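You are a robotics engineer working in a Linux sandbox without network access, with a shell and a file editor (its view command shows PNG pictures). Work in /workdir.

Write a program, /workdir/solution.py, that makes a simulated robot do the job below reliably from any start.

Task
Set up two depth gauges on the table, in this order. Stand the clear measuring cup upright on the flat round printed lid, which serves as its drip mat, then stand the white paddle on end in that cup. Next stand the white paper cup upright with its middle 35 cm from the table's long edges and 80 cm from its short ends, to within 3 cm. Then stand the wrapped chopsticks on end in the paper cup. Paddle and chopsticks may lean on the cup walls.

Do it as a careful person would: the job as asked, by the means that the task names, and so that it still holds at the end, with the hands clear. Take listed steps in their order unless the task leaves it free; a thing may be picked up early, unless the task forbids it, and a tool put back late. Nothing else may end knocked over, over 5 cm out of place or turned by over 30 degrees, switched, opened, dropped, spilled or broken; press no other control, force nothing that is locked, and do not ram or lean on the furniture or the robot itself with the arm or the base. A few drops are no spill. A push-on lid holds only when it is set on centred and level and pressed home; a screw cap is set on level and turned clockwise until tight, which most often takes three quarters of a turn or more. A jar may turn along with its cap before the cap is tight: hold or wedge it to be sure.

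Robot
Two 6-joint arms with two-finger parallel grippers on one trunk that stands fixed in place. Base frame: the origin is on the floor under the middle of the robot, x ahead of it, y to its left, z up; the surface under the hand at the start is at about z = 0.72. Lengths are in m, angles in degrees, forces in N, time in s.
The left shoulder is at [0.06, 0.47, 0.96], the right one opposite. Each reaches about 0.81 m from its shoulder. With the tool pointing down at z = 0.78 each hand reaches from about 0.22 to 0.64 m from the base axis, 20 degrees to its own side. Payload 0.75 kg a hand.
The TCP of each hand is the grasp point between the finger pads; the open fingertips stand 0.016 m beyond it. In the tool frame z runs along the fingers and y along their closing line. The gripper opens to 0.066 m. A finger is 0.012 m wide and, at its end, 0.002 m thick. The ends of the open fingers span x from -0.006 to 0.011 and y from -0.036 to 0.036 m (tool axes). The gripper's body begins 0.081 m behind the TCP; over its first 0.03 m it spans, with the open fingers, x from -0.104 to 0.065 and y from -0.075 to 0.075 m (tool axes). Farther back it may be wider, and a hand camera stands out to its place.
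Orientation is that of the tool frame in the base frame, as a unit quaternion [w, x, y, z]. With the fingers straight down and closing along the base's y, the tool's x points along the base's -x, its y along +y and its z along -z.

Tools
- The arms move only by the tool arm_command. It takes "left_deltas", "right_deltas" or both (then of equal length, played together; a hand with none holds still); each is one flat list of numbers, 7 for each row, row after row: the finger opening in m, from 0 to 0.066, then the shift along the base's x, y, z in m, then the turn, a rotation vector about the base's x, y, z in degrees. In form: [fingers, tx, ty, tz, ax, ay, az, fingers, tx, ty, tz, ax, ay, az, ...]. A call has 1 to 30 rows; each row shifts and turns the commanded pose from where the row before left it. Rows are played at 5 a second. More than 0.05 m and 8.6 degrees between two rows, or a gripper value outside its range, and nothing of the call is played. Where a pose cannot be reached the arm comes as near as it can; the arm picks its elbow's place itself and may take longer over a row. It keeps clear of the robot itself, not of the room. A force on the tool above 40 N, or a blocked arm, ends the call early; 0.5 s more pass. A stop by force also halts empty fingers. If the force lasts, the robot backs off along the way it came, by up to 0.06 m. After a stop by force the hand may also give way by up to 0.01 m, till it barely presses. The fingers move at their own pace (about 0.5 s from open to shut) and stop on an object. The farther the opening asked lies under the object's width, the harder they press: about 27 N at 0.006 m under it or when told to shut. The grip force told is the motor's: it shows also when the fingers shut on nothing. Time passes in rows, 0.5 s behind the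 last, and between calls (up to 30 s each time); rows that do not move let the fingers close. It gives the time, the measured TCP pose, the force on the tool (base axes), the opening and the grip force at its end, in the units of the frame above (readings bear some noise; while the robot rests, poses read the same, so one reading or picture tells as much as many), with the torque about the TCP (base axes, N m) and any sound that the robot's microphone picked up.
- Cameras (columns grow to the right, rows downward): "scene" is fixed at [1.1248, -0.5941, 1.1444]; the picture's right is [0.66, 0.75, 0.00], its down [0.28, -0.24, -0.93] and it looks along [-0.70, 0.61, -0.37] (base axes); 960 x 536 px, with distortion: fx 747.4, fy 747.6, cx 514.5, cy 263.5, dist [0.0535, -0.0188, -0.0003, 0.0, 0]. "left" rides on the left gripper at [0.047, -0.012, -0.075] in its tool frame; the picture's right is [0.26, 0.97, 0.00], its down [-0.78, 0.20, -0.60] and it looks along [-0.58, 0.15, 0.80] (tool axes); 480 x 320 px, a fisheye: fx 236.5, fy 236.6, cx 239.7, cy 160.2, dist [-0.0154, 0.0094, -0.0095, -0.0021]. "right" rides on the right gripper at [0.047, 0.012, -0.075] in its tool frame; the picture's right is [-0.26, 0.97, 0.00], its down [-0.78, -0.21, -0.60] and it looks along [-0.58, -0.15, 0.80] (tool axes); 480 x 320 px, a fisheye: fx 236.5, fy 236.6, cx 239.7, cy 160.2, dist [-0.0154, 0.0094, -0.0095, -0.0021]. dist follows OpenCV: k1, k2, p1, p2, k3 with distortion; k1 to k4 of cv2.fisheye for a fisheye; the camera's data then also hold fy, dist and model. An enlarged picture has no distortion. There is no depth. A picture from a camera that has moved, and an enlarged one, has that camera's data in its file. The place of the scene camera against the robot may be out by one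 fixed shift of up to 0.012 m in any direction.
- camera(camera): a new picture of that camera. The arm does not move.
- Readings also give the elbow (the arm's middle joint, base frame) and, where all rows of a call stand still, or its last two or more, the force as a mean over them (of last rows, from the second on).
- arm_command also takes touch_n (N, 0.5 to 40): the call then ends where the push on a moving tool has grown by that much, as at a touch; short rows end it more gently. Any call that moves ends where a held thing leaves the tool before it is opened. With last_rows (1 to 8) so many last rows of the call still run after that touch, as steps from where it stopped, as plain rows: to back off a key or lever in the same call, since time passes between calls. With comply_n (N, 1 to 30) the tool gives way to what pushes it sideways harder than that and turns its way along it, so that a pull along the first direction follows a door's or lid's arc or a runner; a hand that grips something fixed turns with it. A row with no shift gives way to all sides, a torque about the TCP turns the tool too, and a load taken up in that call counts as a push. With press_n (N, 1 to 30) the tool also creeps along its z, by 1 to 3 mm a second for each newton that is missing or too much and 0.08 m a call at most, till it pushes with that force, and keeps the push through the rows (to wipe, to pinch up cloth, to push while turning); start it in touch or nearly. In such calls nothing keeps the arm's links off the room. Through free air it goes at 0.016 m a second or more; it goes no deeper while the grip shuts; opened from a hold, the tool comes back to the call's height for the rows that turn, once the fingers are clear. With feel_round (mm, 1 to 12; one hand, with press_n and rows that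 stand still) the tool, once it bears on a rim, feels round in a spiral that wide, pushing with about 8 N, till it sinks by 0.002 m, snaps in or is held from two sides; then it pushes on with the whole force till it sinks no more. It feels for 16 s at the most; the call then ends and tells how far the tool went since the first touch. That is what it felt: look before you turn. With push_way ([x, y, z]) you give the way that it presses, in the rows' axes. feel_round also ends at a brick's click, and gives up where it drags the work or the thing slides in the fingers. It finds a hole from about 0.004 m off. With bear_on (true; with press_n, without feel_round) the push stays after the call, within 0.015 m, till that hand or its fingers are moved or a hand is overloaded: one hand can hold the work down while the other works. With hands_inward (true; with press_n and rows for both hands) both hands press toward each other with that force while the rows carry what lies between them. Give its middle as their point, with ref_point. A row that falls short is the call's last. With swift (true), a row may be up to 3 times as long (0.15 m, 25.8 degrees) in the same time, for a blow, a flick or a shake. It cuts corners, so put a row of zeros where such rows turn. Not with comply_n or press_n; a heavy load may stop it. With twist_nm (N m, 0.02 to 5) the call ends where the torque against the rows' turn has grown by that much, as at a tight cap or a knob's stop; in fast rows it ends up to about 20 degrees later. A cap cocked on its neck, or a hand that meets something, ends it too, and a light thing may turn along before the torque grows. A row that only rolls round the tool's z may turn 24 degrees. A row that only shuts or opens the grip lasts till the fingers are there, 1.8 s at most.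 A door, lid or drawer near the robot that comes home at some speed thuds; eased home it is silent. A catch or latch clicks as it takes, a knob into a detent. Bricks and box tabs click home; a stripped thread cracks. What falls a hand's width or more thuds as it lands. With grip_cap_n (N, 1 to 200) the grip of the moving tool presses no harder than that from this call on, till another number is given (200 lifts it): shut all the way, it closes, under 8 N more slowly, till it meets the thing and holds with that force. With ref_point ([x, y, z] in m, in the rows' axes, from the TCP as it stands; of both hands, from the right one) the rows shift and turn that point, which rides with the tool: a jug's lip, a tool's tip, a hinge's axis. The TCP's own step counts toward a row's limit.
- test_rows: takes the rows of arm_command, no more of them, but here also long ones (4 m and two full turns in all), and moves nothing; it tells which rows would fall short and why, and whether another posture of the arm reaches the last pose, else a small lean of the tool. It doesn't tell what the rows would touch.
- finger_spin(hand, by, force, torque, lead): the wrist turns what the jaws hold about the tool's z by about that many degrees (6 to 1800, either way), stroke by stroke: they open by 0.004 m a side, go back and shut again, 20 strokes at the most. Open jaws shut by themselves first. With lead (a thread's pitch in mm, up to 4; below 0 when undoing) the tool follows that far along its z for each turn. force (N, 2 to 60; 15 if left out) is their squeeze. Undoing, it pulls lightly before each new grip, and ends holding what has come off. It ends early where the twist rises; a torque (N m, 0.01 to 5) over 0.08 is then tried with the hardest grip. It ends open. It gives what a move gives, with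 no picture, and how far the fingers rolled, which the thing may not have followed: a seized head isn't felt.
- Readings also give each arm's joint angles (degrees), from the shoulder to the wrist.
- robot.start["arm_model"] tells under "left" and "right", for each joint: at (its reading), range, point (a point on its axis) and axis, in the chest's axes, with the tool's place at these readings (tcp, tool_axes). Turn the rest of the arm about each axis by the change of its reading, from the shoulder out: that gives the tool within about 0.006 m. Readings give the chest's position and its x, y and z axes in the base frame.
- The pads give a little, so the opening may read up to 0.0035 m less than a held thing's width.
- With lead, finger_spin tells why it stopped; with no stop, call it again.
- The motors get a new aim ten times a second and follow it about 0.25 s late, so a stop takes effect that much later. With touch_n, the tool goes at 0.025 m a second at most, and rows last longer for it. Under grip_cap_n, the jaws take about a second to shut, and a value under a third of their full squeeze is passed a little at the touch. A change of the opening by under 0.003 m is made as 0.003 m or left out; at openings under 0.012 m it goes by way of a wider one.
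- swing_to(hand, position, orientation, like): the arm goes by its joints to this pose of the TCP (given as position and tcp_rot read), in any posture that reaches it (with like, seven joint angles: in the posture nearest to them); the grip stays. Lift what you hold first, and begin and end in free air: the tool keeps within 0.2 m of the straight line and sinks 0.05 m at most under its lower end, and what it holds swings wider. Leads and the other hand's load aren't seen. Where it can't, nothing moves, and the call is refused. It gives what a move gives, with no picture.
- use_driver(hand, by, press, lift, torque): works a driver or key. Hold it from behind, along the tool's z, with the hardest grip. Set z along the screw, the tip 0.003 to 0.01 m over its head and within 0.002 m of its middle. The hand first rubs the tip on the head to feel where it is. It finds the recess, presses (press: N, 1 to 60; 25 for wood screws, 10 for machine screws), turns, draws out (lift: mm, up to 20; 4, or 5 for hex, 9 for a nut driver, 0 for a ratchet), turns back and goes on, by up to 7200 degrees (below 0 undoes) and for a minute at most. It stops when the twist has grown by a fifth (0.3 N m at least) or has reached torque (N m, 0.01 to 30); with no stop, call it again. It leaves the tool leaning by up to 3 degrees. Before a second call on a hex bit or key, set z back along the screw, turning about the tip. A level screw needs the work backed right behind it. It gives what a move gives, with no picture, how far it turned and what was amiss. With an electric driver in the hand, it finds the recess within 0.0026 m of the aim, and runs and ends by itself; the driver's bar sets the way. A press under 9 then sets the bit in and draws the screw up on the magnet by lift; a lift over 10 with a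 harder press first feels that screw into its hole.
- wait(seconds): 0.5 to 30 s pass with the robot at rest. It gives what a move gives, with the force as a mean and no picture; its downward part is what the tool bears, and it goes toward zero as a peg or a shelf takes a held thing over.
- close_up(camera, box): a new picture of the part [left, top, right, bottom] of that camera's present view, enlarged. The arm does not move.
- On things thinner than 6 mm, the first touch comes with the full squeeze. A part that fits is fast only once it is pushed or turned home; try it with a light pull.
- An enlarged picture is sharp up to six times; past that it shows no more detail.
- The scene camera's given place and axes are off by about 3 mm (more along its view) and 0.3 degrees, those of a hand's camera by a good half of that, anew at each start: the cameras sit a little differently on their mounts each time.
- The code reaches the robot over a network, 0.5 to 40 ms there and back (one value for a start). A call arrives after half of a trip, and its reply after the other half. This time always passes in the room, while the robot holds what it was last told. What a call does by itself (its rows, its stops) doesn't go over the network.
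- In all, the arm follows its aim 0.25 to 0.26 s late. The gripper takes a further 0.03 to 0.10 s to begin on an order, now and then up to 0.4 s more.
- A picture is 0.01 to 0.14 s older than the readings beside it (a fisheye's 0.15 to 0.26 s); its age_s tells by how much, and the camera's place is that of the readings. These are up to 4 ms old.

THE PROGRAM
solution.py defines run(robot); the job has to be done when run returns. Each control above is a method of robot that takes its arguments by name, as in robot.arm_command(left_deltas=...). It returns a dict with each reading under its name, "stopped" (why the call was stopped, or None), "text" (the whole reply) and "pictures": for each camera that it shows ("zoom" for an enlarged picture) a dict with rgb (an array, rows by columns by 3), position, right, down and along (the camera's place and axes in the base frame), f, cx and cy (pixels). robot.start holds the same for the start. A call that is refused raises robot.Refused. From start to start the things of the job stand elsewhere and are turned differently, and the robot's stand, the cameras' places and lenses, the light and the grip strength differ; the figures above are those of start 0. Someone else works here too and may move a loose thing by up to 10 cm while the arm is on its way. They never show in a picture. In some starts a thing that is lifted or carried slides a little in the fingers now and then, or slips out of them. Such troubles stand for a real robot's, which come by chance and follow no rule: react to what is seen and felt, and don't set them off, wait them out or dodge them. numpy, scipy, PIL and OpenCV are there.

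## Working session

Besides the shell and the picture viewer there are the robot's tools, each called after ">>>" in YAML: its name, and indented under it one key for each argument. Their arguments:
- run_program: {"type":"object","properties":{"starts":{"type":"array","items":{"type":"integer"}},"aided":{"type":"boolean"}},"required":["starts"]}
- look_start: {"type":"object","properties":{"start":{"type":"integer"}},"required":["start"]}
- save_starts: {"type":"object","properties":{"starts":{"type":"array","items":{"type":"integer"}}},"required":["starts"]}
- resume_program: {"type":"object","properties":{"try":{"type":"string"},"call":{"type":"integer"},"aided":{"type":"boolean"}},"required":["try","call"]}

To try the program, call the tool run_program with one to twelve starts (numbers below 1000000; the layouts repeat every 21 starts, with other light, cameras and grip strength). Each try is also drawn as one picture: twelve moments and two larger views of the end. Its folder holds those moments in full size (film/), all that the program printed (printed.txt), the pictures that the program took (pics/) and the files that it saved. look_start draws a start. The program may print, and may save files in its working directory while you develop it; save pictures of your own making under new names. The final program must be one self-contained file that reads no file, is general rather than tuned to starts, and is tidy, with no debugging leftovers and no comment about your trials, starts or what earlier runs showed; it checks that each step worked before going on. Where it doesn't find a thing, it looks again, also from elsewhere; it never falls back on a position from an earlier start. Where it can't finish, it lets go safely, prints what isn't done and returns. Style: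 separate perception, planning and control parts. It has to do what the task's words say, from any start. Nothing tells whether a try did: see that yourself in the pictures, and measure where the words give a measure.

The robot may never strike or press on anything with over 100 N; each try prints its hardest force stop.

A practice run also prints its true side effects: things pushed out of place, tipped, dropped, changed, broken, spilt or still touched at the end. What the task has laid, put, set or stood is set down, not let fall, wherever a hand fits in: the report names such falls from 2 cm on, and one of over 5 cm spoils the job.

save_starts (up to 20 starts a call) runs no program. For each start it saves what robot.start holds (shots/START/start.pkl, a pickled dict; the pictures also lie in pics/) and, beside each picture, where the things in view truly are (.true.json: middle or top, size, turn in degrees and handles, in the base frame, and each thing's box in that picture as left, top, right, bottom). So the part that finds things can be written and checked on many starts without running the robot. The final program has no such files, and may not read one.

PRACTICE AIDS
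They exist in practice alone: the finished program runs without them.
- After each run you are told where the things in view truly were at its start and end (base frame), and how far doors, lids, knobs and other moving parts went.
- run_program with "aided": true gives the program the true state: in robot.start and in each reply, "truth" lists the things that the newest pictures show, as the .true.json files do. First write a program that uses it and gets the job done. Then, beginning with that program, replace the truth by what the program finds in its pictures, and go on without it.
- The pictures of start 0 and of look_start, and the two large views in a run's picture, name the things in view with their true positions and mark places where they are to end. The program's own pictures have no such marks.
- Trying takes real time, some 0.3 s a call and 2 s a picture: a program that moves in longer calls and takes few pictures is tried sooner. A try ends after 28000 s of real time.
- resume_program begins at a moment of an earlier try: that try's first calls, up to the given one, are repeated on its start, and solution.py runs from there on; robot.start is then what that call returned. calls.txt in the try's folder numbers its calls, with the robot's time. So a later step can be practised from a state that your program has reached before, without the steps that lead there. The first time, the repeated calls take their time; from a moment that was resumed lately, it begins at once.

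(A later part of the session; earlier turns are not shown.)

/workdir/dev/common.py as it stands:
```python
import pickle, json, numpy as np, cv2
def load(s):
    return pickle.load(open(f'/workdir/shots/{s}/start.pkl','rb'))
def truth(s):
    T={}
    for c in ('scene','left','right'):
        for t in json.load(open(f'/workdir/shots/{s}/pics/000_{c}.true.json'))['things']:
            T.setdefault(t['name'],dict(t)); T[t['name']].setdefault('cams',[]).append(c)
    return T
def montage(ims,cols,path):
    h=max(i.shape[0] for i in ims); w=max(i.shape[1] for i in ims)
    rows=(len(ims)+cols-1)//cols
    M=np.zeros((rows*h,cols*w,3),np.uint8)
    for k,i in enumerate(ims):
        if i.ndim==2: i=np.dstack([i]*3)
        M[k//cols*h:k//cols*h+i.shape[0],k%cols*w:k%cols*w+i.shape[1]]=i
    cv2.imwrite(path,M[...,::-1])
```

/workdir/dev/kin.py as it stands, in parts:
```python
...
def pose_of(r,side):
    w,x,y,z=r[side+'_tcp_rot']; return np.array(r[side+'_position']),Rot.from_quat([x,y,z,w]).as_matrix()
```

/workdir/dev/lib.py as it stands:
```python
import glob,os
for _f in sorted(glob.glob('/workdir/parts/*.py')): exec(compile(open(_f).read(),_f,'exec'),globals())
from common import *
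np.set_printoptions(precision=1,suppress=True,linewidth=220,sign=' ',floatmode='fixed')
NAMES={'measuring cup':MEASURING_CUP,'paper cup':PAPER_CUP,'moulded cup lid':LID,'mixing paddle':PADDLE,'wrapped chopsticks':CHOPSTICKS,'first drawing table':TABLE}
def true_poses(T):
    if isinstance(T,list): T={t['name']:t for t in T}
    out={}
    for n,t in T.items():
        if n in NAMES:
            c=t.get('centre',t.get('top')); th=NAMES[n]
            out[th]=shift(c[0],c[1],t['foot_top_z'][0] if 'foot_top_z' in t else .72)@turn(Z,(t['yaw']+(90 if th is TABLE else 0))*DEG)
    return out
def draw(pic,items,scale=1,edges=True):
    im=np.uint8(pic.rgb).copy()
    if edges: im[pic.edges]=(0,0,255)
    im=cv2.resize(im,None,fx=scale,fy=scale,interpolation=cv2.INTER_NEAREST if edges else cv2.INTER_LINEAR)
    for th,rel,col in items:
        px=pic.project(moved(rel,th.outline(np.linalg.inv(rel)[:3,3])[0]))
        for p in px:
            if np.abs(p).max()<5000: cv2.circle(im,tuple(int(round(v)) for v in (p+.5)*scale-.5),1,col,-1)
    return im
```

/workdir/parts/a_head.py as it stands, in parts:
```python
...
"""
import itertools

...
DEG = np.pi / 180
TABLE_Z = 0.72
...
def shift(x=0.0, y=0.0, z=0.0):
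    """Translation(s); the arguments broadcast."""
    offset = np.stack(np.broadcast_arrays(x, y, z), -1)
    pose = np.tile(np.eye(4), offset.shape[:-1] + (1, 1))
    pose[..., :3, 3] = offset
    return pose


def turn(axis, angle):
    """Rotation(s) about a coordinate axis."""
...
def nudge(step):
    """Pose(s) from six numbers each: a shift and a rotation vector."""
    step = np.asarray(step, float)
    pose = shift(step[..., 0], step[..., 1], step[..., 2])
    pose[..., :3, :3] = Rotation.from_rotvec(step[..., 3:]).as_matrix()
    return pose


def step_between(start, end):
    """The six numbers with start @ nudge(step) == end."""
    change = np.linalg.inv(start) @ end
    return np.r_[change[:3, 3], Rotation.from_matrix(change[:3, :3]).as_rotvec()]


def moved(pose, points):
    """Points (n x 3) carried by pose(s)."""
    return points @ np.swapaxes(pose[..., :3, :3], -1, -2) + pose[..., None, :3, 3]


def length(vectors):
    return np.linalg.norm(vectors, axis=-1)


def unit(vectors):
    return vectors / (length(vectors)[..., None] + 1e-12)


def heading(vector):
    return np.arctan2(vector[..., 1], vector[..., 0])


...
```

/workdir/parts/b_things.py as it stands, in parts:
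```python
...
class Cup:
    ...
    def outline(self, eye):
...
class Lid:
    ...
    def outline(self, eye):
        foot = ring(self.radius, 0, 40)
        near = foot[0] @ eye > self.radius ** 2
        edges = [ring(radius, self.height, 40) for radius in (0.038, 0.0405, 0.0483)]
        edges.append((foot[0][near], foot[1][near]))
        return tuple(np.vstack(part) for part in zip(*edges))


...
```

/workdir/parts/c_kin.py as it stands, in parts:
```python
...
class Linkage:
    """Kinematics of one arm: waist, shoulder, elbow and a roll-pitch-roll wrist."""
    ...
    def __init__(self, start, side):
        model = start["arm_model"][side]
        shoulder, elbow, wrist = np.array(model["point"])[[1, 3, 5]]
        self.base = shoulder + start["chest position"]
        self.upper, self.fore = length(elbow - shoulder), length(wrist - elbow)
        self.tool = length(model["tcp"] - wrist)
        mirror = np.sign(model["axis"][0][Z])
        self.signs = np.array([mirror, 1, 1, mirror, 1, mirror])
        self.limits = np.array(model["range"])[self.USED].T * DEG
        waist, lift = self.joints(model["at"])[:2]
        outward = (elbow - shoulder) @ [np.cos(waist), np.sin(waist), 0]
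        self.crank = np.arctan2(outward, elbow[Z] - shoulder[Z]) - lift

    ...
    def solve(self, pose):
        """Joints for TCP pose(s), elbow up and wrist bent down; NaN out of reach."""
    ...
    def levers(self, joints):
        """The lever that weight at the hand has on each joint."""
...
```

View /workdir/dev/a.png

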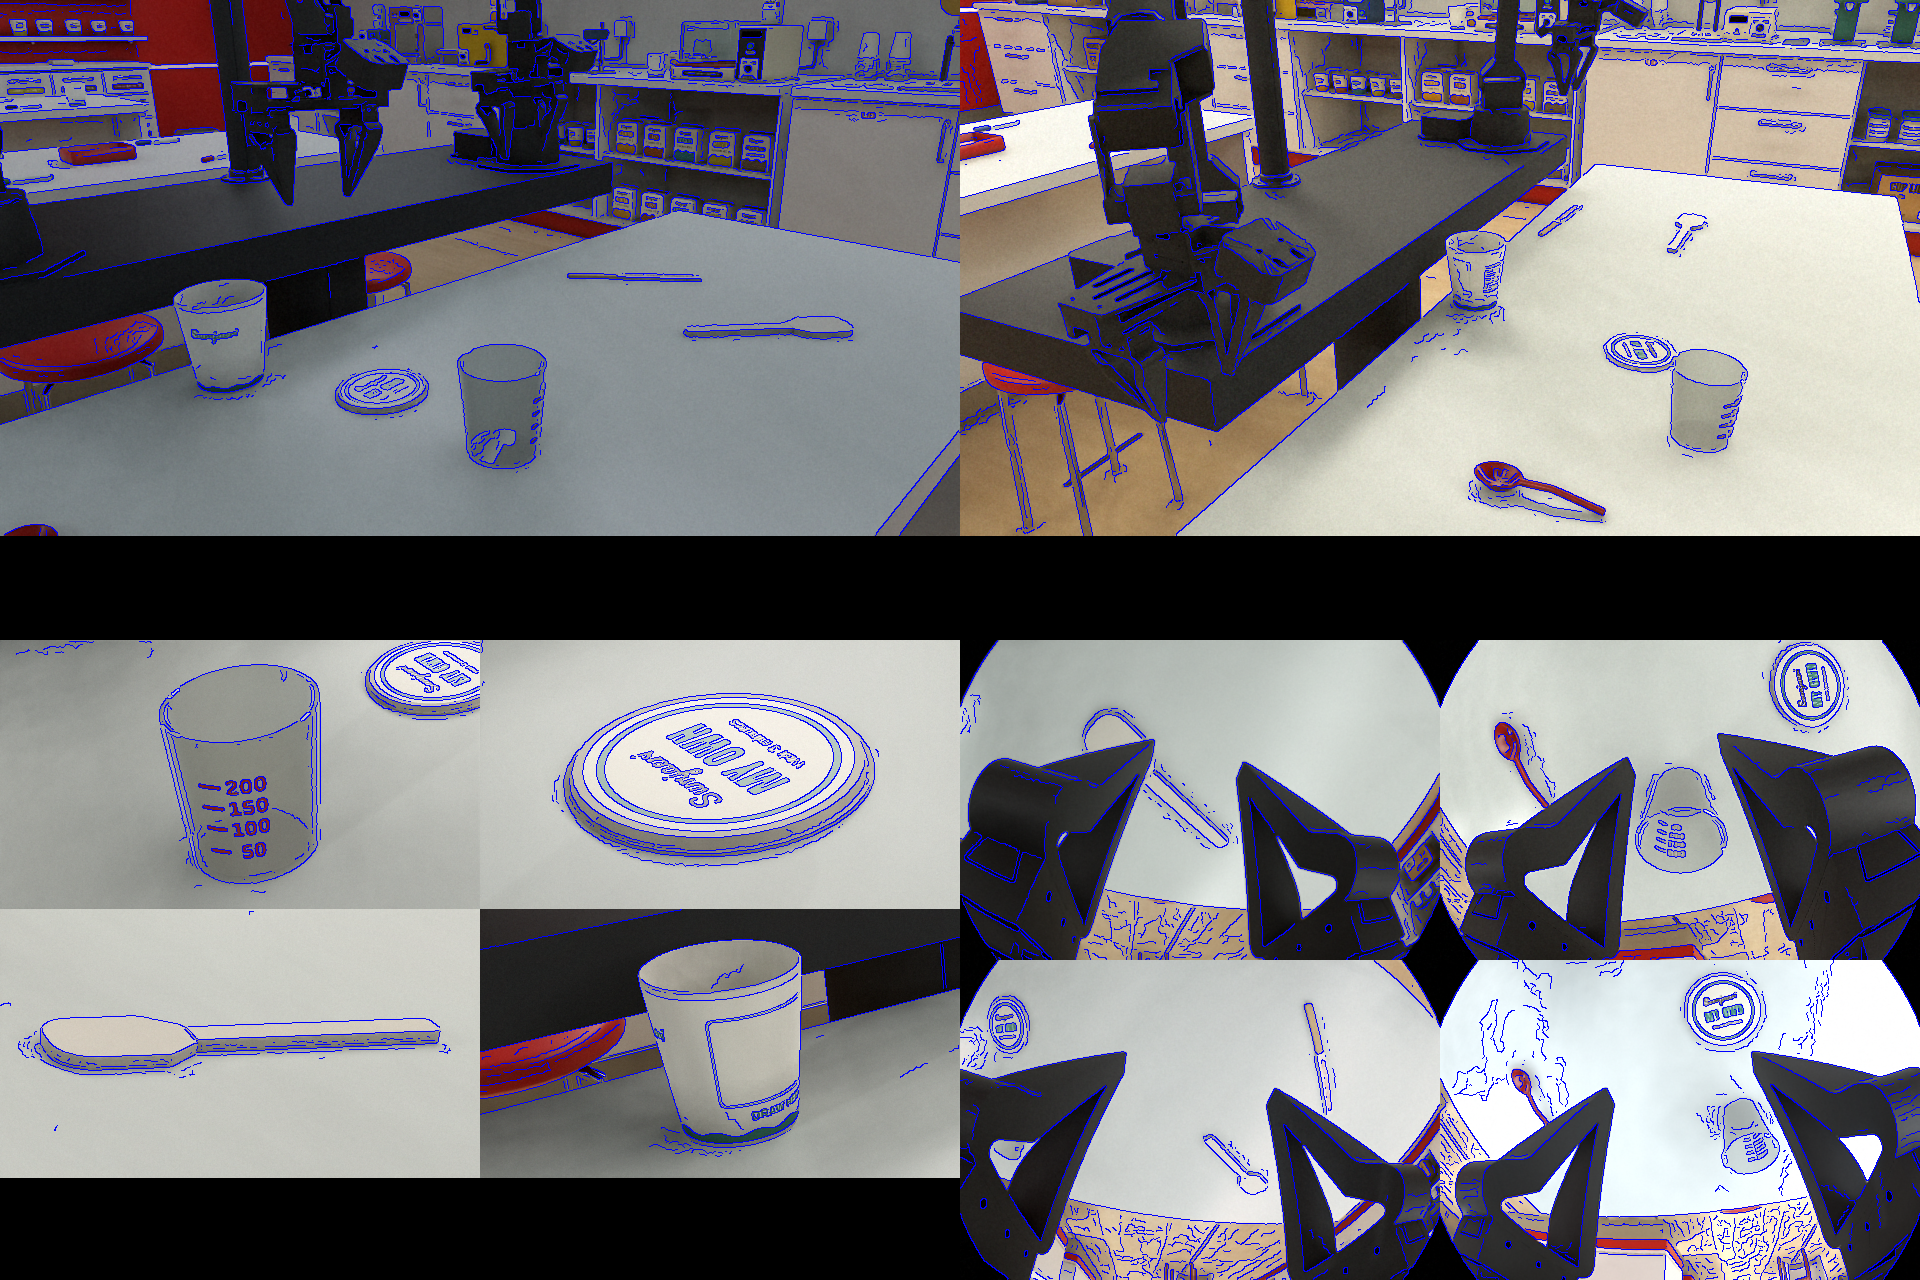

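```bash
cd /workdir; cat > parts/d_picture.py <<'EOF'
# ======================================================================================
# Perception: pictures and outline fitting
# ======================================================================================

class Picture:
    """One picture with its lens and its edges, indexed by direction."""
    BINS = 12

    def __init__(self, camera, data):
        self.camera = camera
        self.pose = shift(*data["position"])
        axes = np.array([data["right"], data["down"], data["along"]]).T
        self.pose[:3, :3] = Rotation.from_matrix(axes).as_matrix()
        self.focal = np.array([data["f"], data.get("fy", data["f"])], float)
        self.centre = np.array([data["cx"], data["cy"]], float) - 0.5
        self.lens, self.distortion = data.get("model"), data.get("dist")
        rgb = np.asarray(data["rgb"], np.float32)
        if camera == "scene" and self.lens is None:
            rgb = cv2.resize(rgb, None, fx=0.5, fy=0.5, interpolation=cv2.INTER_AREA)
            self.focal, self.centre = self.focal / 2, (self.centre - 0.5) / 2
        self.rgb, self.size = rgb, np.array(rgb.shape[1::-1])

    @cached_property
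    def dark(self):
        """Where the robot's black parts are."""
        grey = cv2.GaussianBlur(self.rgb, (0, 0), 1).max(axis=2)
        return grey < 0.38 * np.percentile(grey, 90)

    @cached_property
    def hidden(self):
        """Where no edge can be expected. A hand's own fingers are always in front."""
        grow = cv2.erode if self.camera == "scene" else cv2.dilate
        return grow(np.uint8(self.dark), np.ones((5, 5))) > 0

    @cached_property
    def edges(self):
        """Edge mask and edge normals; brightness and hue count by their own grain."""
        mix = np.float32([[1 / 3, 1 / 3, 1 / 3], [1, 0, -1], [-0.5, 1, -0.5]])
        smooth = cv2.GaussianBlur(self.rgb @ mix.T, (0, 0), 1.0)
        smooth[..., 1:] = cv2.GaussianBlur(smooth[..., 1:], (0, 0), 0.8)
        dx, dy = (cv2.Sobel(smooth, cv2.CV_32F, *order) / 8 for order in ((1, 0), (0, 1)))
        grain = np.percentile(np.hypot(dx, dy)[~self.dark], 30, axis=0)
        grain = np.float32(np.clip(grain, [0.22, 0.12, 0.12], [0.6, 0.35, 0.35]))
        dx, dy = dx / grain, dy / grain
        xx, yy, xy = (dx * dx).sum(2), (dy * dy).sum(2), (dx * dy).sum(2)
        contrast = np.sqrt((xx + yy + np.hypot(xx - yy, 2 * xy)) / 2)
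        contrast -= 0.7 * cv2.morphologyEx(contrast, cv2.MORPH_OPEN, np.ones((9, 9)))  # shading
        normal = np.arctan2(cv2.blur(2 * xy, (3, 3)), cv2.blur(xx - yy, (3, 3))) / 2
        dx, dy = (np.int16(20 * contrast * part(normal)) for part in (np.cos, np.sin))
        return (cv2.Canny(dx, dy, 20 * 3.0, 20 * 5.0, L2gradient=True) > 0) & ~self.hidden, normal

    @cached_property
    def nearest_edge(self):
        return self._index(self.edges[0])

    @cached_property
    def nearest_border(self):
        """Like nearest_edge, for the edges round the table top alone."""
        return self._index(self.edges[0] & (cv2.dilate(np.uint8(self.top), np.ones((13, 13))) > 0))

    def _index(self, edges):
        """For each direction and pixel, the nearest of these edges that runs that way."""
        index = []
        for angle in np.arange(self.BINS, dtype=np.float32) * np.pi / self.BINS:
            alike = edges & (np.abs(np.cos(self.edges[1] - angle)) > np.cos(20 * DEG))
            alike[0, 0] = True
            label = cv2.distanceTransformWithLabels(
                np.uint8(~alike), cv2.DIST_L2, 5, labelType=cv2.DIST_LABEL_PIXEL)[1]
            index.append(np.int16(np.argwhere(alike)[:, ::-1])[label - 1])
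        return np.array(index)

    @cached_property
    def top(self):
        """The bare table top: the plain, pale areas that lie before the robot."""
        plain = cv2.erode(np.uint8(~(self.edges[0] | self.dark)), np.ones((7, 7)))
        plain &= np.ptp(self.rgb, axis=2) < 0.24 * self.rgb.max(axis=2) + 0.2 * np.maximum(
            self.rgb[..., 2] - self.rgb[..., 0], 0)
        count, areas = cv2.connectedComponents(plain)
        before = np.array(list(itertools.product(
            np.arange(0.3, 0.72, 0.02), np.arange(-0.6, 0.6, 0.02), [TABLE_Z])))
        cells, inside = self.cells(self.project(moved(np.linalg.inv(self.pose), before)))
        votes = np.bincount(areas[cells][inside], minlength=count)
        votes[0] = 0
        return (votes > max(3, 0.1 * votes.max()))[areas]

    def tint(self, name, pixels):
        """The share of these pixels that have a tint, against the picture's pale parts."""
        logs = np.log(self.rgb + 8)
        pale = ~self.dark & (np.ptp(logs, axis=2) < 0.3)
        red, green, blue = np.moveaxis(logs - np.median(logs[pale][::16], axis=0), -1, 0)
        mask = {"green": green - red > 0.07, "wood": red - blue > 0.25,
                "cream": (red - blue > 0.015) & (red - blue < 0.25)}[name]
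        reach = 5 if name == "green" else 1
        return cv2.dilate(np.uint8(mask), np.ones((reach, reach)))[self.cells(pixels)[0]].mean(-1)

    def project(self, points):
        """Pixels of points given in the camera's frame."""
        k = self.distortion
        x, y, z = np.moveaxis(points, -1, 0)
        if self.lens == "fisheye":
            off_axis = np.hypot(x, y) + 1e-9
            angle = np.minimum(np.arctan2(off_axis, z), 1.4)
            scale = angle * np.polyval([*k[3::-1], 1], angle ** 2) / off_axis
        else:
            scale = 1 / np.maximum(z, 1e-3)
            if self.lens is not None:
                squared = np.minimum((x * x + y * y) * scale ** 2, 2)
                scale = scale * np.polyval([k[4], k[1], k[0], 1], squared)
        return np.stack([x * scale, y * scale], -1) * self.focal + self.centre

    def cells(self, pixels):
        """Array indices of pixels, and which of them lie in the picture."""
        kept = np.clip(pixels, 2, self.size - 3)
        column, row = np.moveaxis((kept + 0.5).astype(int), -1, 0)
        return (row, column), (kept == pixels).all(-1)


class Fit:
    """The best match of a thing's outline near an expected pose in the camera's frame.

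    spread is the covariance of that pose's error, as a nudge. Afterwards: pose is the
    fitted pose, seen the share of the outline in view, support the share of that which
    lies on edges, and surprise the squared Mahalanobis distance from the expectation.
    information and pull are the edges' evidence on the nudge, in information form.
    """
    TOLERANCE = 2.0
    INDEPENDENT_EDGES = 14

    def __init__(self, picture, thing, expected, spread, guesses=1500):
        self.picture, self.expected = picture, expected
        self.index = picture.nearest_border if thing is TABLE else picture.nearest_edge
        self.points, self.tangents = thing.outline(np.linalg.inv(expected)[:3, 3])
        self.prior = np.linalg.inv(spread + 1e-10 * np.eye(6))
        steps = np.random.default_rng(0).multivariate_normal(np.zeros(6), 1.7 * spread, guesses)
        steps[0] = 0
        pixels, _, _, gaps, visible = self._match(steps)
        scatter = length(pixels - pixels[0])[visible]
        tolerance = np.clip(np.median(scatter) / 3 if scatter.size else 0, 3, 14)
        steps = steps[np.argsort(-self._merit(steps, gaps, visible, tolerance))[:guesses // 50]]
        for width in np.geomspace(tolerance, self.TOLERANCE, 7):
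            steps = self._improve(steps, width)[0]
        merit = self._merit(steps, *self._match(steps)[3:], self.TOLERANCE)
        step = steps[[np.argmax(merit)]]
        eye = np.linalg.inv(expected @ nudge(step[0]))[:3, 3]
        self.points, self.tangents = thing.outline(eye)
        for _ in range(4):
            step, information, pull = self._improve(step, self.TOLERANCE)
        gaps, visible = self._match(step)[3:]
        self.step, self.information, self.pull = step[0], information[0], pull[0]
        self.pose = expected @ nudge(self.step)
        self.seen = visible.mean()
        self.support = np.sum(visible & (gaps < self.TOLERANCE)) / max(visible.sum(), 1)
        self.surprise = self.step @ self.prior @ self.step

    def _match(self, steps):
        return match_edges(self.picture, self.index, self.expected @ nudge(steps),
                           self.points, self.tangents)

    def _merit(self, steps, gaps, visible, tolerance):
        agreement = visible * (np.exp(-(gaps / tolerance) ** 2) - 0.35)
        surprise = np.einsum("ki,ij,kj->k", steps, self.prior, steps)
        return agreement.sum(1) / max(visible.sum(1).max(), 1) - 0.003 * surprise

    def _improve(self, steps, width):
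        """One robust Gauss-Newton round for each of the steps."""
        pixels, normals, offsets, gaps, visible = self._match(steps)
        poses = self.expected @ nudge((steps[:, None] + 1e-5 * np.eye(6)).reshape(-1, 6))
        places = moved(poses.reshape(-1, 6, 4, 4), self.points)
        slopes = np.einsum("kjnc,knc->knj", self.picture.project(places) - pixels[:, None],
                           normals) / 1e-5
        weights = visible * np.exp(-(gaps / width) ** 2)
        weights *= np.minimum(self.INDEPENDENT_EDGES / (weights.sum(1, keepdims=True) + 1e-9), 0.3)
        weights /= (width / 4) ** 2 + (0.0004 * self.picture.focal[0] / length(places[:, 0])) ** 2
        information = np.einsum("kni,kn,knj->kij", slopes, weights, slopes)
        pull = (np.einsum("kni,kn->ki", slopes, weights * offsets)
                + np.einsum("kij,kj->ki", information, steps))
        return np.linalg.solve(information + self.prior, pull[..., None])[..., 0], information, pull


def match_edges(picture, index, poses, points, tangents):
    """Lay an outline on a picture at each pose. Gives its pixels and normals, the way to
    the nearest like edge along the normal, the distance to it, and what is in view."""
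    pixels = picture.project(moved(poses, points))
    along = picture.project(moved(poses, points + 1e-4 * tangents)) - pixels
    normals = unit(along[..., ::-1] * [1, -1])
    bins = np.round(heading(normals) * picture.BINS / np.pi).astype(int) % picture.BINS
    cells, inside = picture.cells(pixels)
    way = index[(bins, *cells)] - pixels
    return pixels, normals, np.sum(way * normals, -1), length(way), inside & ~picture.hidden[cells]


def scan_table(picture, camera, table, thing):
    """Search the whole table for a thing. Gives likely poses, the best first."""
    spots = moved(table, np.array(list(itertools.product(
        np.arange(-TABLE.half_length, TABLE.half_length, 0.007),
        np.arange(-TABLE.half_width, TABLE.half_width, 0.007), [0]))))
    view = np.linalg.inv(camera)
    middles = moved(view, spots + [0, 0, thing.height / 2])
    cells, inside = picture.cells(picture.project(middles))
    scale = picture.focal[0] / length(middles)
    clear = cv2.distanceTransform(np.uint8(~picture.edges[0]), cv2.DIST_L2, 3)[cells]
    busy = inside & ~picture.dark[cells] & (clear < (0.04 if thing.is_round else 0.008) * scale)
    spots, scale = spots[busy], scale[busy, None]
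    if not len(spots):
        return []
    if thing.is_round:
        toward = camera[:3, 3] - spots
        eye = np.array([np.median(length(toward[:, :2])), 0, toward[0, Z]])
        yaws = [heading(toward)]
    else:
        eye, yaws = np.array([0, 0, 1.0]), np.arange(0, 360, 6) * DEG
    points, tangents = (part[::3] for part in thing.outline(eye))
    poses = np.array([shift(*spots.T) @ turn(Z, yaw) for yaw in yaws])
    merits = []
    for batch in view @ poses:
        gaps, visible = match_edges(picture, picture.nearest_edge, batch, points, tangents)[3:]
        merits.append(np.mean(visible * (np.exp(-(gaps / (0.006 * scale)) ** 2) - 0.35), 1))
    order = np.argsort(-np.ravel(merits))[:3000]
    poses, merits = poses.reshape(-1, 4, 4)[order], np.ravel(merits)[order]

    def tint(pose):
        return picture.tint(thing.tint, picture.project(moved(pose, thing.tinted))) if thing.tint else 0

    poses = poses[np.argsort(-merits - 0.25 * tint(view @ poses))]
    spread = np.diag([0.006, 0.006, 0.003, 0, 0, 0 if thing.is_round else 3 * DEG]) ** 2
    found = []
    while len(poses) and len(found) < 5:
        fit = Fit(picture, thing, view @ poses[0], spread, guesses=200)
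        found.append((fit.seen * (fit.support - 0.35) + 0.25 * tint(fit.pose), camera @ fit.pose))
        apart = length(poses[:, :3, 3] - poses[0, :3, 3]) > 0.025
        poses = poses[apart | (poses[:, :3, X] @ poses[0, :3, X] < 0.9)]
    return sorted(found, key=lambda item: -item[0])


EOF
sed -i 's/^import itertools$/import itertools\nfrom functools import cached_property/' parts/a_head.py
cd dev; cat > t_scan.py <<'EOF'
from lib import *
import time,sys
for s in range(int(sys.argv[1]),int(sys.argv[2])):
    p=Picture('scene',load(s)['pictures']['scene']); T=true_poses(truth(s if s!=1 else 22)); out='%2d'%s; t=time.time()
    for th in THINGS:
        F=scan_table(p,p.pose,T[TABLE],th)
        ok=[length(f[1][:2,3]-T[th][:2,3])<0.04 and (th.is_round or f[1][:3,0]@T[th][:3,0]>.9) for f in F]
        good=max([f[0] for f,o in zip(F,ok) if o],default=-1); bad=max([f[0] for f,o in zip(F,ok) if not o],default=-1)
        e=(F[0][1][:3,3]-T[th][:3,3])*1000
        out+=' | %s %.2f/%.2f%s %3.0f %3.0f'%(th.name[:3],good,bad,'!' if good<bad+.05 else ' ',e[0],e[1])
    print(out,'%.0fs'%(time.time()-t),flush=True)
EOF
export OMP_NUM_THREADS=1 OPENBLAS_NUM_THREADS=1; python3 t_scan.py 0 20 > o1.txt & python3 t_scan.py 20 40 > o2.txt; wait; cat o1.txt o2.txt
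```

```text
 0 | lid 0.84/0.20   -6   3 | pap 0.84/0.54   12  -4 | mea 0.58/0.17    1  -1 | pad 0.60/0.43   -2   2 | cho 0.85/0.45    1   1 14s
 1 | lid 0.82/0.16   -5  13 | pap 0.79/0.64   -3  -4 | mea 0.51/0.23   -2  -3 | pad 0.29/0.49! -276  18 | cho 0.62/0.63! -13  22 16s
 2 | lid 0.61/0.33   -1 -14 | pap 0.77/0.30  -10 -19 | mea 0.58/0.23   -6 -23 | pad 0.87/0.40   -7 -15 | cho 0.86/0.84! -10 -14 14s
 3 | lid 0.89/0.28    2   6 | pap 0.85/-1.00    3   6 | mea 0.57/0.28    6  10 | pad 0.84/0.55   -2   6 | cho 0.75/0.40    2   6 15s
 4 | lid 0.89/0.20   -6   5 | pap 0.79/-0.03    5  -2 | mea 0.50/0.13    0   1 | pad 0.88/0.47   -9   8 | cho 0.69/0.53   -2   1 13s
 5 | lid 0.77/0.23    8  -1 | pap 0.77/0.12    9  -3 | mea 0.53/0.23   13   1 | pad 0.87/0.50    8  -1 | cho 0.77/0.59    7  -2 13s
 6 | lid 0.90/0.27    4   5 | pap 0.76/-1.00    8   2 | mea 0.55/0.15   -1  13 | pad -1.00/0.60! 119 483 | cho 0.80/0.35    2  12 10s
 7 | lid 0.64/0.22   -8  -4 | pap 0.67/0.10   -5  -8 | mea 0.58/0.16   -1 -11 | pad 0.85/0.51   -6  -0 | cho 0.60/0.54   -2 -10 13s
 8 | lid 0.90/0.37    2   3 | pap 0.88/0.10    5  -5 | mea 0.57/0.18    3  -5 | pad 0.84/0.53    3  -1 | cho 0.82/0.49    6 -11 17s
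 9 | lid 0.74/0.23   -3  15 | pap 0.81/0.21   -0  12 | mea 0.51/0.19   -3   8 | pad 0.87/0.46   -4   5 | cho 0.88/0.67   -3   8 15s
10 | lid 0.76/0.13   -1   7 | pap 0.83/0.03    4   9 | mea 0.44/0.17    5  16 | pad 0.68/0.31   -8   6 | cho 0.71/0.55    2   4 16s
11 | lid 0.75/0.75!   3  -7 | pap 0.81/0.67    5 -13 | mea 0.41/0.36!   8 -17 | pad 0.78/0.38    7 -15 | cho 0.76/0.49    6 -19 16s
12 | lid 0.88/0.19  -14  -4 | pap 0.67/0.51  -16 -11 | mea 0.45/0.17    2  -2 | pad 0.87/0.36   -7   2 | cho 0.75/0.49  -11   4 10s
13 | lid 0.89/0.12   -6  -9 | pap 0.80/0.15   -7  -5 | mea 0.61/0.15   -7 -11 | pad 0.60/0.43   -9  -3 | cho 0.58/0.82! -285 278 14s
14 | lid 0.88/0.18   11   8 | pap 0.71/0.09   16   4 | mea 0.45/0.21    8   8 | pad 0.87/0.56   14   6 | cho 0.87/0.54   11  12 10s
15 | lid 0.75/0.15    5  11 | pap 0.76/0.06    3   4 | mea 0.57/0.19    7  -1 | pad 0.68/0.47    6   8 | cho 0.88/0.60    4   4 10s
16 | lid 0.68/0.19   10  -1 | pap 0.69/0.13   11  -0 | mea 0.56/0.17    7   0 | pad 0.58/0.42    7  -2 | cho 0.51/0.56! -259 378 14s
17 | lid 0.89/0.05   -3  -2 | pap 0.71/0.08   -4  -8 | mea 0.59/0.17   -5  -2 | pad -1.00/0.77! -37 630 | cho 0.67/0.77! 357 530 9s
18 | lid 0.88/0.20   -6  -2 | pap 0.82/0.28    0   2 | mea 0.55/0.20   -0   4 | pad 0.88/0.35   -9   2 | cho 0.86/0.60  -14  -0 11s
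19 | lid 0.66/0.32  -15 -23 | pap 0.76/0.58   -4  -6 | mea 0.48/0.24   -7 -16 | pad 0.85/0.31  -10 -10 | cho 0.80/0.60  -14 -11 11s
20 | lid 0.72/0.17   12   1 | pap 0.77/0.01    1  -8 | mea 0.53/0.16   -5 -11 | pad 0.61/0.32   13   3 | cho 0.79/0.53    8  -2 13s
21 | lid 0.82/0.29   -4  -1 | pap 0.85/0.18    1   3 | mea 0.53/0.31   -3   3 | pad 0.86/0.32   -9  -3 | cho 0.75/0.67   -5   0 17s
22 | lid 0.68/0.41  -17  -5 | pap 0.87/0.16  -16 -11 | mea 0.52/0.26  -15 -13 | pad 0.88/0.24  -12 -10 | cho 0.86/0.64  -14  -5 13s
23 | lid 0.78/0.15   -4  -7 | pap 0.76/0.28   -0  -6 | mea 0.53/0.19    5  -1 | pad 0.87/0.33   -3  -3 | cho 0.82/0.55   -8  -2 17s
24 | lid 0.88/0.16  -14  -6 | pap 0.82/0.10   -5  -1 | mea 0.58/0.23   -8  -2 | pad 0.88/0.46  -16  -2 | cho 0.80/0.62  -17  -3 12s
25 | lid 0.85/0.10  -10   6 | pap 0.84/0.08   -5  -6 | mea 0.56/0.18   -3  -8 | pad 0.89/0.55   -8   5 | cho 0.72/0.54   -4   2 8s
26 | lid 0.79/0.20   13   3 | pap 0.78/0.20   15  -7 | mea 0.48/0.10   13  -1 | pad 0.71/0.45   17   3 | cho 0.85/0.52   14  10 8s
27 | lid 0.87/-1.00    1   7 | pap 0.78/0.19   -0  -2 | mea 0.52/0.24    1  10 | pad -1.00/0.77! -216 469 | cho 0.83/0.61    1   3 12s
28 | lid 0.71/0.16   -4  -1 | pap 0.74/0.09   -4  -3 | mea 0.59/0.19    2  -8 | pad 0.83/0.54   -2  -2 | cho 0.76/0.54   -3  -0 11s
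29 | lid 0.74/0.16   14   9 | pap 0.88/0.16    8   2 | mea 0.59/0.24   15   9 | pad 0.60/0.50   12   9 | cho 0.58/0.65! 189 533 15s
30 | lid 0.80/0.27    1 -14 | pap 0.80/0.64    6  -1 | mea 0.54/0.22    8   4 | pad 0.86/0.43   -1  -7 | cho 0.79/0.62   -5  -4 14s
31 | lid 0.58/0.23  -10   8 | pap 0.79/0.58   -5  -5 | mea 0.52/0.32   -6  -8 | pad 0.74/0.46   -1 -23 | cho -1.00/0.61! -152 -740 21s
32 | lid 0.73/0.33  -11  -6 | pap 0.81/-1.00    0  -0 | mea 0.42/0.29   -4  -2 | pad 0.87/0.43   -9  -1 | cho 0.87/0.43  -12  -1 18s
33 | lid 0.73/0.25    1   7 | pap 0.81/-1.00   -3  -7 | mea 0.47/0.23    0  -0 | pad 0.85/0.56   -4  -6 | cho 0.87/0.57   -5  -9 11s
34 | lid 0.90/0.30  -10   9 | pap 0.83/0.26   -9  -3 | mea 0.53/0.20   -9  -4 | pad 0.60/0.39  -10  22 | cho 0.58/0.58! -14  17 11s
35 | lid 0.73/0.23   -5  -7 | pap 0.80/0.16   -7 -10 | mea 0.55/0.21   -8 -12 | pad 0.85/0.51  -20 -10 | cho 0.82/0.63  -11  -6 12s
36 | lid 0.81/0.32  -16   5 | pap 0.81/0.12  -16   7 | mea 0.57/0.18   -8  12 | pad 0.88/0.56  -17   9 | cho 0.77/0.62  -21  10 11s
37 | lid 0.74/0.15  -20  20 | pap 0.80/0.14  -10  -6 | mea 0.39/0.20  -12   1 | pad 0.74/0.37  -20  22 | cho 0.62/0.63! -26  18 9s
38 | lid 0.80/0.28    5   5 | pap 0.82/0.04    5 -13 | mea 0.51/0.15    5  11 | pad 0.80/0.41    6   4 | cho 0.66/0.86! -224 -189 13s
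39 | lid 0.83/0.29    0  -7 | pap 0.49/0.30   -5 -14 | mea 0.52/0.17   -4 -13 | pad 0.88/0.50   -2 -11 | cho 0.86/0.71   -2  -8 9s
```

```bash
cd /workdir; cat > parts/e_belief.py <<'EOF'
# ======================================================================================
# Perception: what is believed about things, arms and cameras
# ======================================================================================

class Belief:
    """A Kalman filter over the things' poses and the errors of arms and cameras.

    An arm's error is an offset and a sag of each joint, a shift of its base, and a small
    rest at the hand that is forgotten as the posture changes.
    """
    ARM_ERRORS = {"offset": np.array([1.2, 1.2, 1.5, 3.0, 3.0, 3.0]) * DEG,
                  "sag": np.array([0, 1.5, 1.5, 5, 5, 15]) * DEG,
                  "base": [0.012] * 3,
                  "rest": [0.0015] * 3 + [0.4 * DEG] * 3,
                  "mount": [0.0015] * 3 + [0.2 * DEG] * 3}
    SCENE_ERROR = [0.007] * 3 + [0.3 * DEG] * 3

    def __init__(self, linkages):
        self.linkages = linkages
        blocks = {"scene": self.SCENE_ERROR, **{thing: [0] * 6 for thing in (TABLE, *THINGS)}}
        blocks.update({(side, name): sigmas
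                       for side in SIDES for name, sigmas in self.ARM_ERRORS.items()})
        ends = np.cumsum([len(sigmas) for sigmas in blocks.values()])
        self.at = {key: slice(end - len(blocks[key]), end) for key, end in zip(blocks, ends)}
        self.mean = np.zeros(ends[-1])
        self.cov = np.diag(np.concatenate(list(blocks.values())) ** 2)
        self.joints, self.anchor, self.holder = {}, {}, {}
        for side in SIDES:
            self._trust_plain_posture(side)

    def _trust_plain_posture(self, side):
        """With the fingers pointing down, the TCP is read right to some millimetres."""
        linkage = self.linkages[side]
        read = shift(0.45, linkage.base[Y] / 2, 0.8) @ turn(Y, np.pi)
        joints = linkage.solve(read)
        slopes = self._slopes(lambda state: self.hand(side, joints, state), [side])
        self._update(slopes, np.diag([1, 1, 1, 0, 0, 0]) / 0.005 ** 2, np.zeros(6))

    # -- poses -------------------------------------------------------------------------

    def _bend(self, side, joints, state):
        return (state[self.at[side, "offset"]]
                + state[self.at[side, "sag"]] * self.linkages[side].levers(joints))

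    def hand(self, side, joints=None, state=None):
        """Where the TCP truly is at these joint readings."""
        joints = self.joints[side] if joints is None else joints
        state = self.mean if state is None else state
        tcp = self.linkages[side].tcp(joints + self._bend(side, joints, state))
        return shift(*state[self.at[side, "base"]]) @ tcp @ nudge(state[self.at[side, "rest"]])

    def joints_for(self, side, pose):
        """The joint readings at which the TCP truly is at the pose(s)."""
        tcp = (shift(*-self.mean[self.at[side, "base"]]) @ pose
               @ np.linalg.inv(nudge(self.mean[self.at[side, "rest"]])))
        joints = self.linkages[side].solve(tcp)
        return joints - self._bend(side, joints, self.mean)

    def camera(self, picture, state=None):
        """Where the camera of a picture that was just taken truly is."""
        state = self.mean if state is None else state
        side = picture.camera
        if side == "scene":
            return picture.pose @ nudge(state[self.at["scene"]])
        mount = np.linalg.inv(self.linkages[side].tcp(self.joints[side])) @ picture.pose
        return self.hand(side, state=state) @ mount @ nudge(state[self.at[side, "mount"]])

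    def pose(self, thing, state=None):
        state = self.mean if state is None else state
        pose = self.anchor[thing] @ nudge(state[self.at[thing]])
        return self.hand(self.holder[thing], state=state) @ pose if self.holder[thing] else pose

    def grasp(self, thing):
        """The TCP in the frame of the thing that it holds."""
        return np.linalg.inv(self.pose(thing)) @ self.hand(self.holder[thing])

    def doubt(self, thing):
        """Standard deviations of a thing's pose, in its own axes."""
        return np.sqrt(np.diag(self.cov)[self.at[thing]])

    # -- changes -----------------------------------------------------------------------

    def note_joints(self, side, joints):
        kept = np.exp(-length(joints - self.joints.get(side, joints)) / (40 * DEG))
        at = self.at[side, "rest"]
        self.mean[at] *= kept
        self.cov[at] *= kept
        self.cov[:, at] *= kept
        self.cov[at, at] += (1 - kept ** 2) * np.diag(self.ARM_ERRORS["rest"]) ** 2
        self.joints[side] = joints

    def assume(self, thing, pose, sigmas, holder=None):
        """Forget all about a thing and put it at a pose, loose or in a hand."""
        at = self.at[thing]
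        self.mean[at] = self.cov[at] = self.cov[:, at] = 0
        self.cov[at, at] = np.diag(sigmas) ** 2
        self.holder[thing] = holder
        self.anchor[thing] = np.linalg.inv(self.hand(holder)) @ pose if holder else pose

    def loosen(self, thing, sigmas, pivot=np.eye(4)):
        """Allow for a thing having moved, by a nudge of the pivot frame."""
        back = np.linalg.inv(pivot)
        ways = np.array([step_between(np.eye(4), pivot @ nudge(step) @ back)
                         for step in np.diag(sigmas) * 1e-3]) / 1e-3
        self.cov[self.at[thing], self.at[thing]] += ways.T @ ways

    def expect(self, picture, thing):
        """A thing's pose in a camera's frame, its covariance, and its slopes by the state."""
        def relative(state):
            return np.linalg.inv(self.camera(picture, state)) @ self.pose(thing, state)

        slopes = self._slopes(relative, [thing, picture.camera, self.holder[thing]])
        return relative(self.mean), slopes @ self.cov @ slopes.T, slopes

    def absorb(self, fit, slopes):
        """Take in a fit, allowing for the outline not being quite the thing's own."""
        misfit = np.diag([0.0005] * 3 + [0.15 * DEG] * 3) ** 2
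        soften = np.linalg.inv(np.eye(6) + fit.information @ misfit)
        self._update(slopes, soften @ fit.information, soften @ fit.pull)

    def _update(self, slopes, information, pull):
        gain = self.cov @ slopes.T @ np.linalg.inv(
            np.eye(6) + information @ slopes @ self.cov @ slopes.T)
        self.mean = self.mean + gain @ pull
        cov = self.cov - gain @ information @ slopes @ self.cov
        self.cov = (cov + cov.T) / 2

    def _slopes(self, pose_of, owners):
        """How a pose is nudged by each part of the state that belongs to the owners."""
        pose, slopes = pose_of(self.mean), np.zeros((6, len(self.mean)))
        for key, at in self.at.items():
            if (key[0] if isinstance(key, tuple) else key) in owners:
                for index in range(at.start, at.stop):
                    state = self.mean.copy()
                    state[index] += 1e-6
                    slopes[:, index] = step_between(pose, pose_of(state)) / 1e-6
        return slopes


EOF
cd dev; cat >> lib.py <<'EOF'
def read_q(L,r,side):
    w,x,y,z=r[side+'_tcp_rot']; T=shift(*r[side+'_position']); T[:3,:3]=Rotation.from_quat([x,y,z,w]).as_matrix()
    return L[side].solve(T)
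MM=np.array([1000]*3+[1/DEG]*3)
EOF
cat > t_cal.py <<'EOF'
from lib import *
import sys,time
run=sys.argv[1]
log=pickle.load(open(f'../runs/{run}/log.pkl','rb')); st=log[0][2]
L={s:Linkage(st,s) for s in SIDES}; B=Belief(L)
for th,p in true_poses(st['truth']).items(): B.assume(th,p,[.0004,.0004,.0002,0,0,0 if th.is_round or th is TABLE else .3*DEG])
ims=[]
for n,kw,r,_ in log:
    if 'left_position' in r:
        for s in SIDES: B.note_joints(s,read_q(L,r,s))
    for c,d in r.get('pictures',{}).items():
        if c!=sys.argv[2]: continue
        p=Picture(c,d); items=[]; out=''
        for th in (TABLE,*THINGS):
            e,S,H=B.expect(p,th)
            px=p.project(moved(e,th.outline(np.linalg.inv(e)[:3,3])[0])); cells,ins=p.cells(px)
            if (ins&~p.hidden[cells]).mean()<(0.04 if th is TABLE else .4): continue
            f=Fit(p,th,e,S); ok=f.support>.65 and f.surprise<30 and f.seen>(0.04 if th is TABLE else .4)
            out+=' %s %.2f %.2f %4.1f%s|'%(th.name[:3],f.seen,f.support,f.surprise,' ' if ok else '!')
            items+=[(th,e,(255,0,0)),(th,f.pose,(0,200,0))]
            if ok: B.absorb(f,H)
        print(len(ims),B.mean[B.at[c,'rest']]*MM,out); ims.append(draw(p,items,edges=False))
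c=sys.argv[2]
sd=np.sqrt(np.diag(B.cov))
for k,m in (('offset',1/DEG),('sag',1/DEG),('base',1000),('mount',MM)): print(k,B.mean[B.at[c,k]]*m,sd[B.at[c,k]]*m)
montage(ims[::2][:12],4,'a.png')
EOF
time python3 t_cal.py 006_start7 right;  python3 t_cal.py 006_start6 left | tail -29
```

```text
0 [ 0.1  0.1 -0.0  0.0 -0.0 -0.0]  tab 0.21 0.85  1.4 | lid 1.00 1.00  0.9 | mea 1.00 0.88  2.0 |
1 [-0.2  0.3  0.1  0.1 -0.1 -0.0]  tab 0.25 0.67  0.1 | lid 0.52 0.99  0.2 | mea 0.62 0.88  0.8 |
2 [ 0.4  0.5 -0.2  0.1 -0.1  0.1]  tab 0.28 0.87  0.9 | lid 0.82 0.99  0.2 | pap 0.57 1.00  1.1 | mea 0.65 0.93  0.7 |
3 [ 0.1  0.1  0.4  0.1 -0.1  0.1]  tab 0.25 1.00  0.2 | lid 0.60 1.00  0.6 | pap 0.71 0.97  1.9 | mea 1.00 0.94  0.5 |
4 [-0.0  0.4  0.6 -0.2 -0.1  0.1]  tab 0.29 0.90  0.9 | pap 0.50 1.00  0.7 | mea 1.00 0.95  2.0 |
5 [-0.1 -0.1  0.6  0.1 -0.0 -0.0]  tab 0.25 0.56  0.3!| lid 0.74 0.98  0.6 | mea 1.00 0.93  1.2 |
6 [-0.1 -0.4 -0.2 -0.1  0.0 -0.1]  tab 0.22 0.88  0.1 | lid 0.92 0.99  0.8 |
7 [ 0.2 -0.0  0.1 -0.1  0.0 -0.0]  tab 0.25 0.95  0.2 | pad 0.99 0.73  0.2 |
8 [-0.2 -0.1 -0.2 -0.0 -0.0 -0.0]  tab 0.31 0.94  0.1 | pad 1.00 0.66  0.6 |
9 [ 0.6 -1.1  2.0  0.1 -0.1 -0.1]  tab 0.30 0.89  0.4 | mea 0.56 0.91  9.8 | pad 1.00 0.52  5.1!|
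10 [ 0.4 -0.6  1.1  0.1 -0.0 -0.1]  tab 0.28 0.94  0.0 | pad 0.95 0.49  2.2!|
11 [-0.1 -0.5  0.2  0.0 -0.1 -0.1]  tab 0.31 0.97  0.3 | pad 1.00 0.81  0.1 | cho 0.40 0.97  5.8!|
12 [-0.4 -0.5  0.1 -0.0 -0.1 -0.1]  tab 0.32 0.90  0.1 | pad 0.99 0.80  0.2 |
13 [-0.9 -0.9 -0.2 -0.2  0.0  0.1]  tab 0.34 0.80  0.5 | pad 1.00 0.56  0.1!| cho 0.50 0.77  9.0 |
14 [ 0.7  0.1 -1.5 -0.1 -0.0  0.0]  tab 0.33 0.73  0.3 | lid 1.00 1.00  2.3 | pad 0.80 0.60  0.2!| cho 1.00 0.96  4.1 |
15 [-0.5 -0.6 -0.9 -0.2  0.0  0.1]  tab 0.31 0.96  0.7 | pad 1.00 0.61  0.4!| cho 0.72 0.92  8.2 |
16 [-0.2 -0.1 -0.4 -0.3  0.2 -0.1]  tab 0.31 0.88  1.2 | pad 1.00 0.54  0.0!|
17 [-1.0 -0.8 -0.4 -0.2  0.1  0.0]  tab 0.29 0.73  0.4 | cho 1.00 0.96  7.3 |
18 [-0.2 -0.3  0.0 -0.3  0.1  0.1]  tab 0.26 0.93  1.4 | cho 1.00 0.95  0.8 |
19 [ 0.5 -0.0  0.3 -0.1 -0.0 -0.1]  tab 0.26 0.99  0.5 |
20 [ 0.5 -0.1 -0.1  0.0 -0.0 -0.1]  tab 0.26 0.97  0.3 |
21 [ 0.3  0.0 -0.0  0.0  0.1 -0.2]  tab 0.19 0.98  0.5 |
22 [-0.1  0.4 -0.2 -0.3 -0.1  0.1]  tab 0.28 0.99  2.5 |
23 [ 0.2  0.1 -0.3 -0.0 -0.0  0.0]  tab 0.23 0.89  0.3 |
24 [ 0.3 -0.1 -0.1  0.0  0.1 -0.0]  tab 0.22 0.99  0.2 |
offset [ 0.6  0.0 -0.3 -2.2 -0.4 -2.0] [ 0.2  0.7  0.6  0.1  0.2  0.3]
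sag [ 0.0 -0.5  0.4 -0.8 -0.8  3.2] [  0.0   0.7   1.3   2.1   3.4  12.7]
base [-4.6  3.2  0.6] [ 2.4  1.8  2.4]
mount [-1.4 -0.5 -0.2 -0.0  0.0  0.0] [ 0.8  1.0  1.0  0.1  0.2  0.2]
0 [ 0.1 -0.2 -0.1 -0.1 -0.1  0.0]  tab 0.23 0.81  4.3 | mea 0.56 1.00  1.2 | cho 1.00 0.95  3.4 |
1 [ 0.0 -0.1 -0.2 -0.1 -0.1  0.1]  tab 0.19 0.98  0.4 | pad 0.89 0.96  0.9 |
2 [ 0.0  0.2  0.0 -0.2 -0.0  0.1]  tab 0.17 0.91  0.3 | pad 0.96 0.97  0.6 |
3 [ 0.2  0.5  0.1 -0.1  0.0  0.1]  tab 0.21 0.98  0.1 | pad 0.91 0.96  0.4 |
4 [ 1.4  0.1 -1.5 -0.1  0.1  0.0]  tab 0.20 0.82  0.8 | pad 1.00 0.96  0.5 | cho 0.58 0.89 16.4 |
5 [ 0.2  0.1 -0.2 -0.0 -0.0  0.1]  tab 0.21 0.95  0.5 | pad 0.77 0.96  0.6 |
6 [-0.4  0.2  0.2  0.0 -0.1  0.1]  tab 0.19 0.90  0.2 | pad 0.83 0.95  0.5 |
7 [-0.0 -0.0  0.0  0.0  0.0 -0.0]  tab 0.31 0.95  0.0 |
8 [ 0.2 -0.0 -0.2  0.1 -0.0  0.0]  tab 0.32 0.98  0.2 | lid 0.54 0.92  0.4 |
9 [ 0.1 -0.0 -0.1  0.1 -0.0 -0.0]  tab 0.29 0.99  0.1 |
10 [-1.4 -0.6  0.7  0.1  0.2 -0.2]  tab 0.35 0.85  1.8 | lid 0.45 0.95  1.7 | mea 0.79 0.86  6.7 |
11 [-0.9 -0.2  0.4  0.0  0.1 -0.1]  tab 0.27 1.00  0.1 |
12 [-0.4  0.1  0.1  0.1  0.1 -0.1]  tab 0.34 0.99  0.3 |
13 [-0.5  0.2  0.3  0.1  0.1  0.2]  tab 0.37 0.89  0.3 | lid 0.67 0.95  0.6 | mea 0.80 0.75  2.1 |
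14 [ 0.1  0.6  0.3  0.0  0.2  0.2]  tab 0.44 0.88  0.1 | lid 1.00 0.96  1.9 | pap 0.77 0.81  2.8 | mea 1.00 0.77  4.4 |
15 [-0.1  0.6 -0.0  0.0  0.1  0.1]  tab 0.46 0.89  0.2 | lid 1.00 0.96  0.9 | pap 0.77 0.91  3.6 | mea 1.00 0.78  3.8 |
16 [-0.1  0.8  0.3  0.1  0.2  0.1]  tab 0.43 0.86  0.4 | lid 1.00 0.97  1.0 | pap 0.77 0.85  0.8 | mea 1.00 0.75  3.9 | cho 0.55 0.74  0.5 |
17 [-0.0  0.4  0.2  0.1 -0.0  0.0]  tab 0.39 0.86  0.3 | lid 1.00 0.98  0.3 | mea 1.00 0.73  2.6 |
18 [-0.5  0.8 -0.3  0.1  0.1 -0.0]  tab 0.30 0.91  0.8 | lid 0.64 0.94  1.0 | mea 1.00 0.79  2.4 |
19 [ 0.0 -0.2  0.0  0.1 -0.0 -0.0]  tab 0.22 1.00  0.3 |
20 [ 0.0 -0.2  0.0  0.2 -0.1 -0.0]  tab 0.20 0.98  0.3 |
21 [ 0.1 -0.2  0.1  0.2 -0.1  0.0]  tab 0.18 0.98  0.2 |
22 [ 0.0  0.2 -0.1 -0.1 -0.1  0.1]  tab 0.19 1.00  0.6 |
23 [ 0.3 -0.0  0.1  0.1 -0.1 -0.0]  tab 0.21 1.00  0.4 |
24 [-0.0 -0.2  0.0  0.1 -0.1 -0.1]  tab 0.18 1.00  0.3 |
offset [-1.3  0.2 -0.6  4.9 -1.8  2.4] [ 0.2  0.7  0.6  0.1  0.2  0.3]
sag [ 0.0 -1.1  0.2 -1.6 -0.5  0.5] [  0.0   0.8   1.4   2.1   3.4  12.5]
base [-12.1  -5.4   3.8] [ 2.2  1.7  2.3]
mount [ 0.1 -0.5  0.1  0.1 -0.1 -0.1] [ 0.8  1.0  1.0  0.1  0.2  0.2]
real	0m30.715s
user	0m28.977s
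sys	0m1.089s
```

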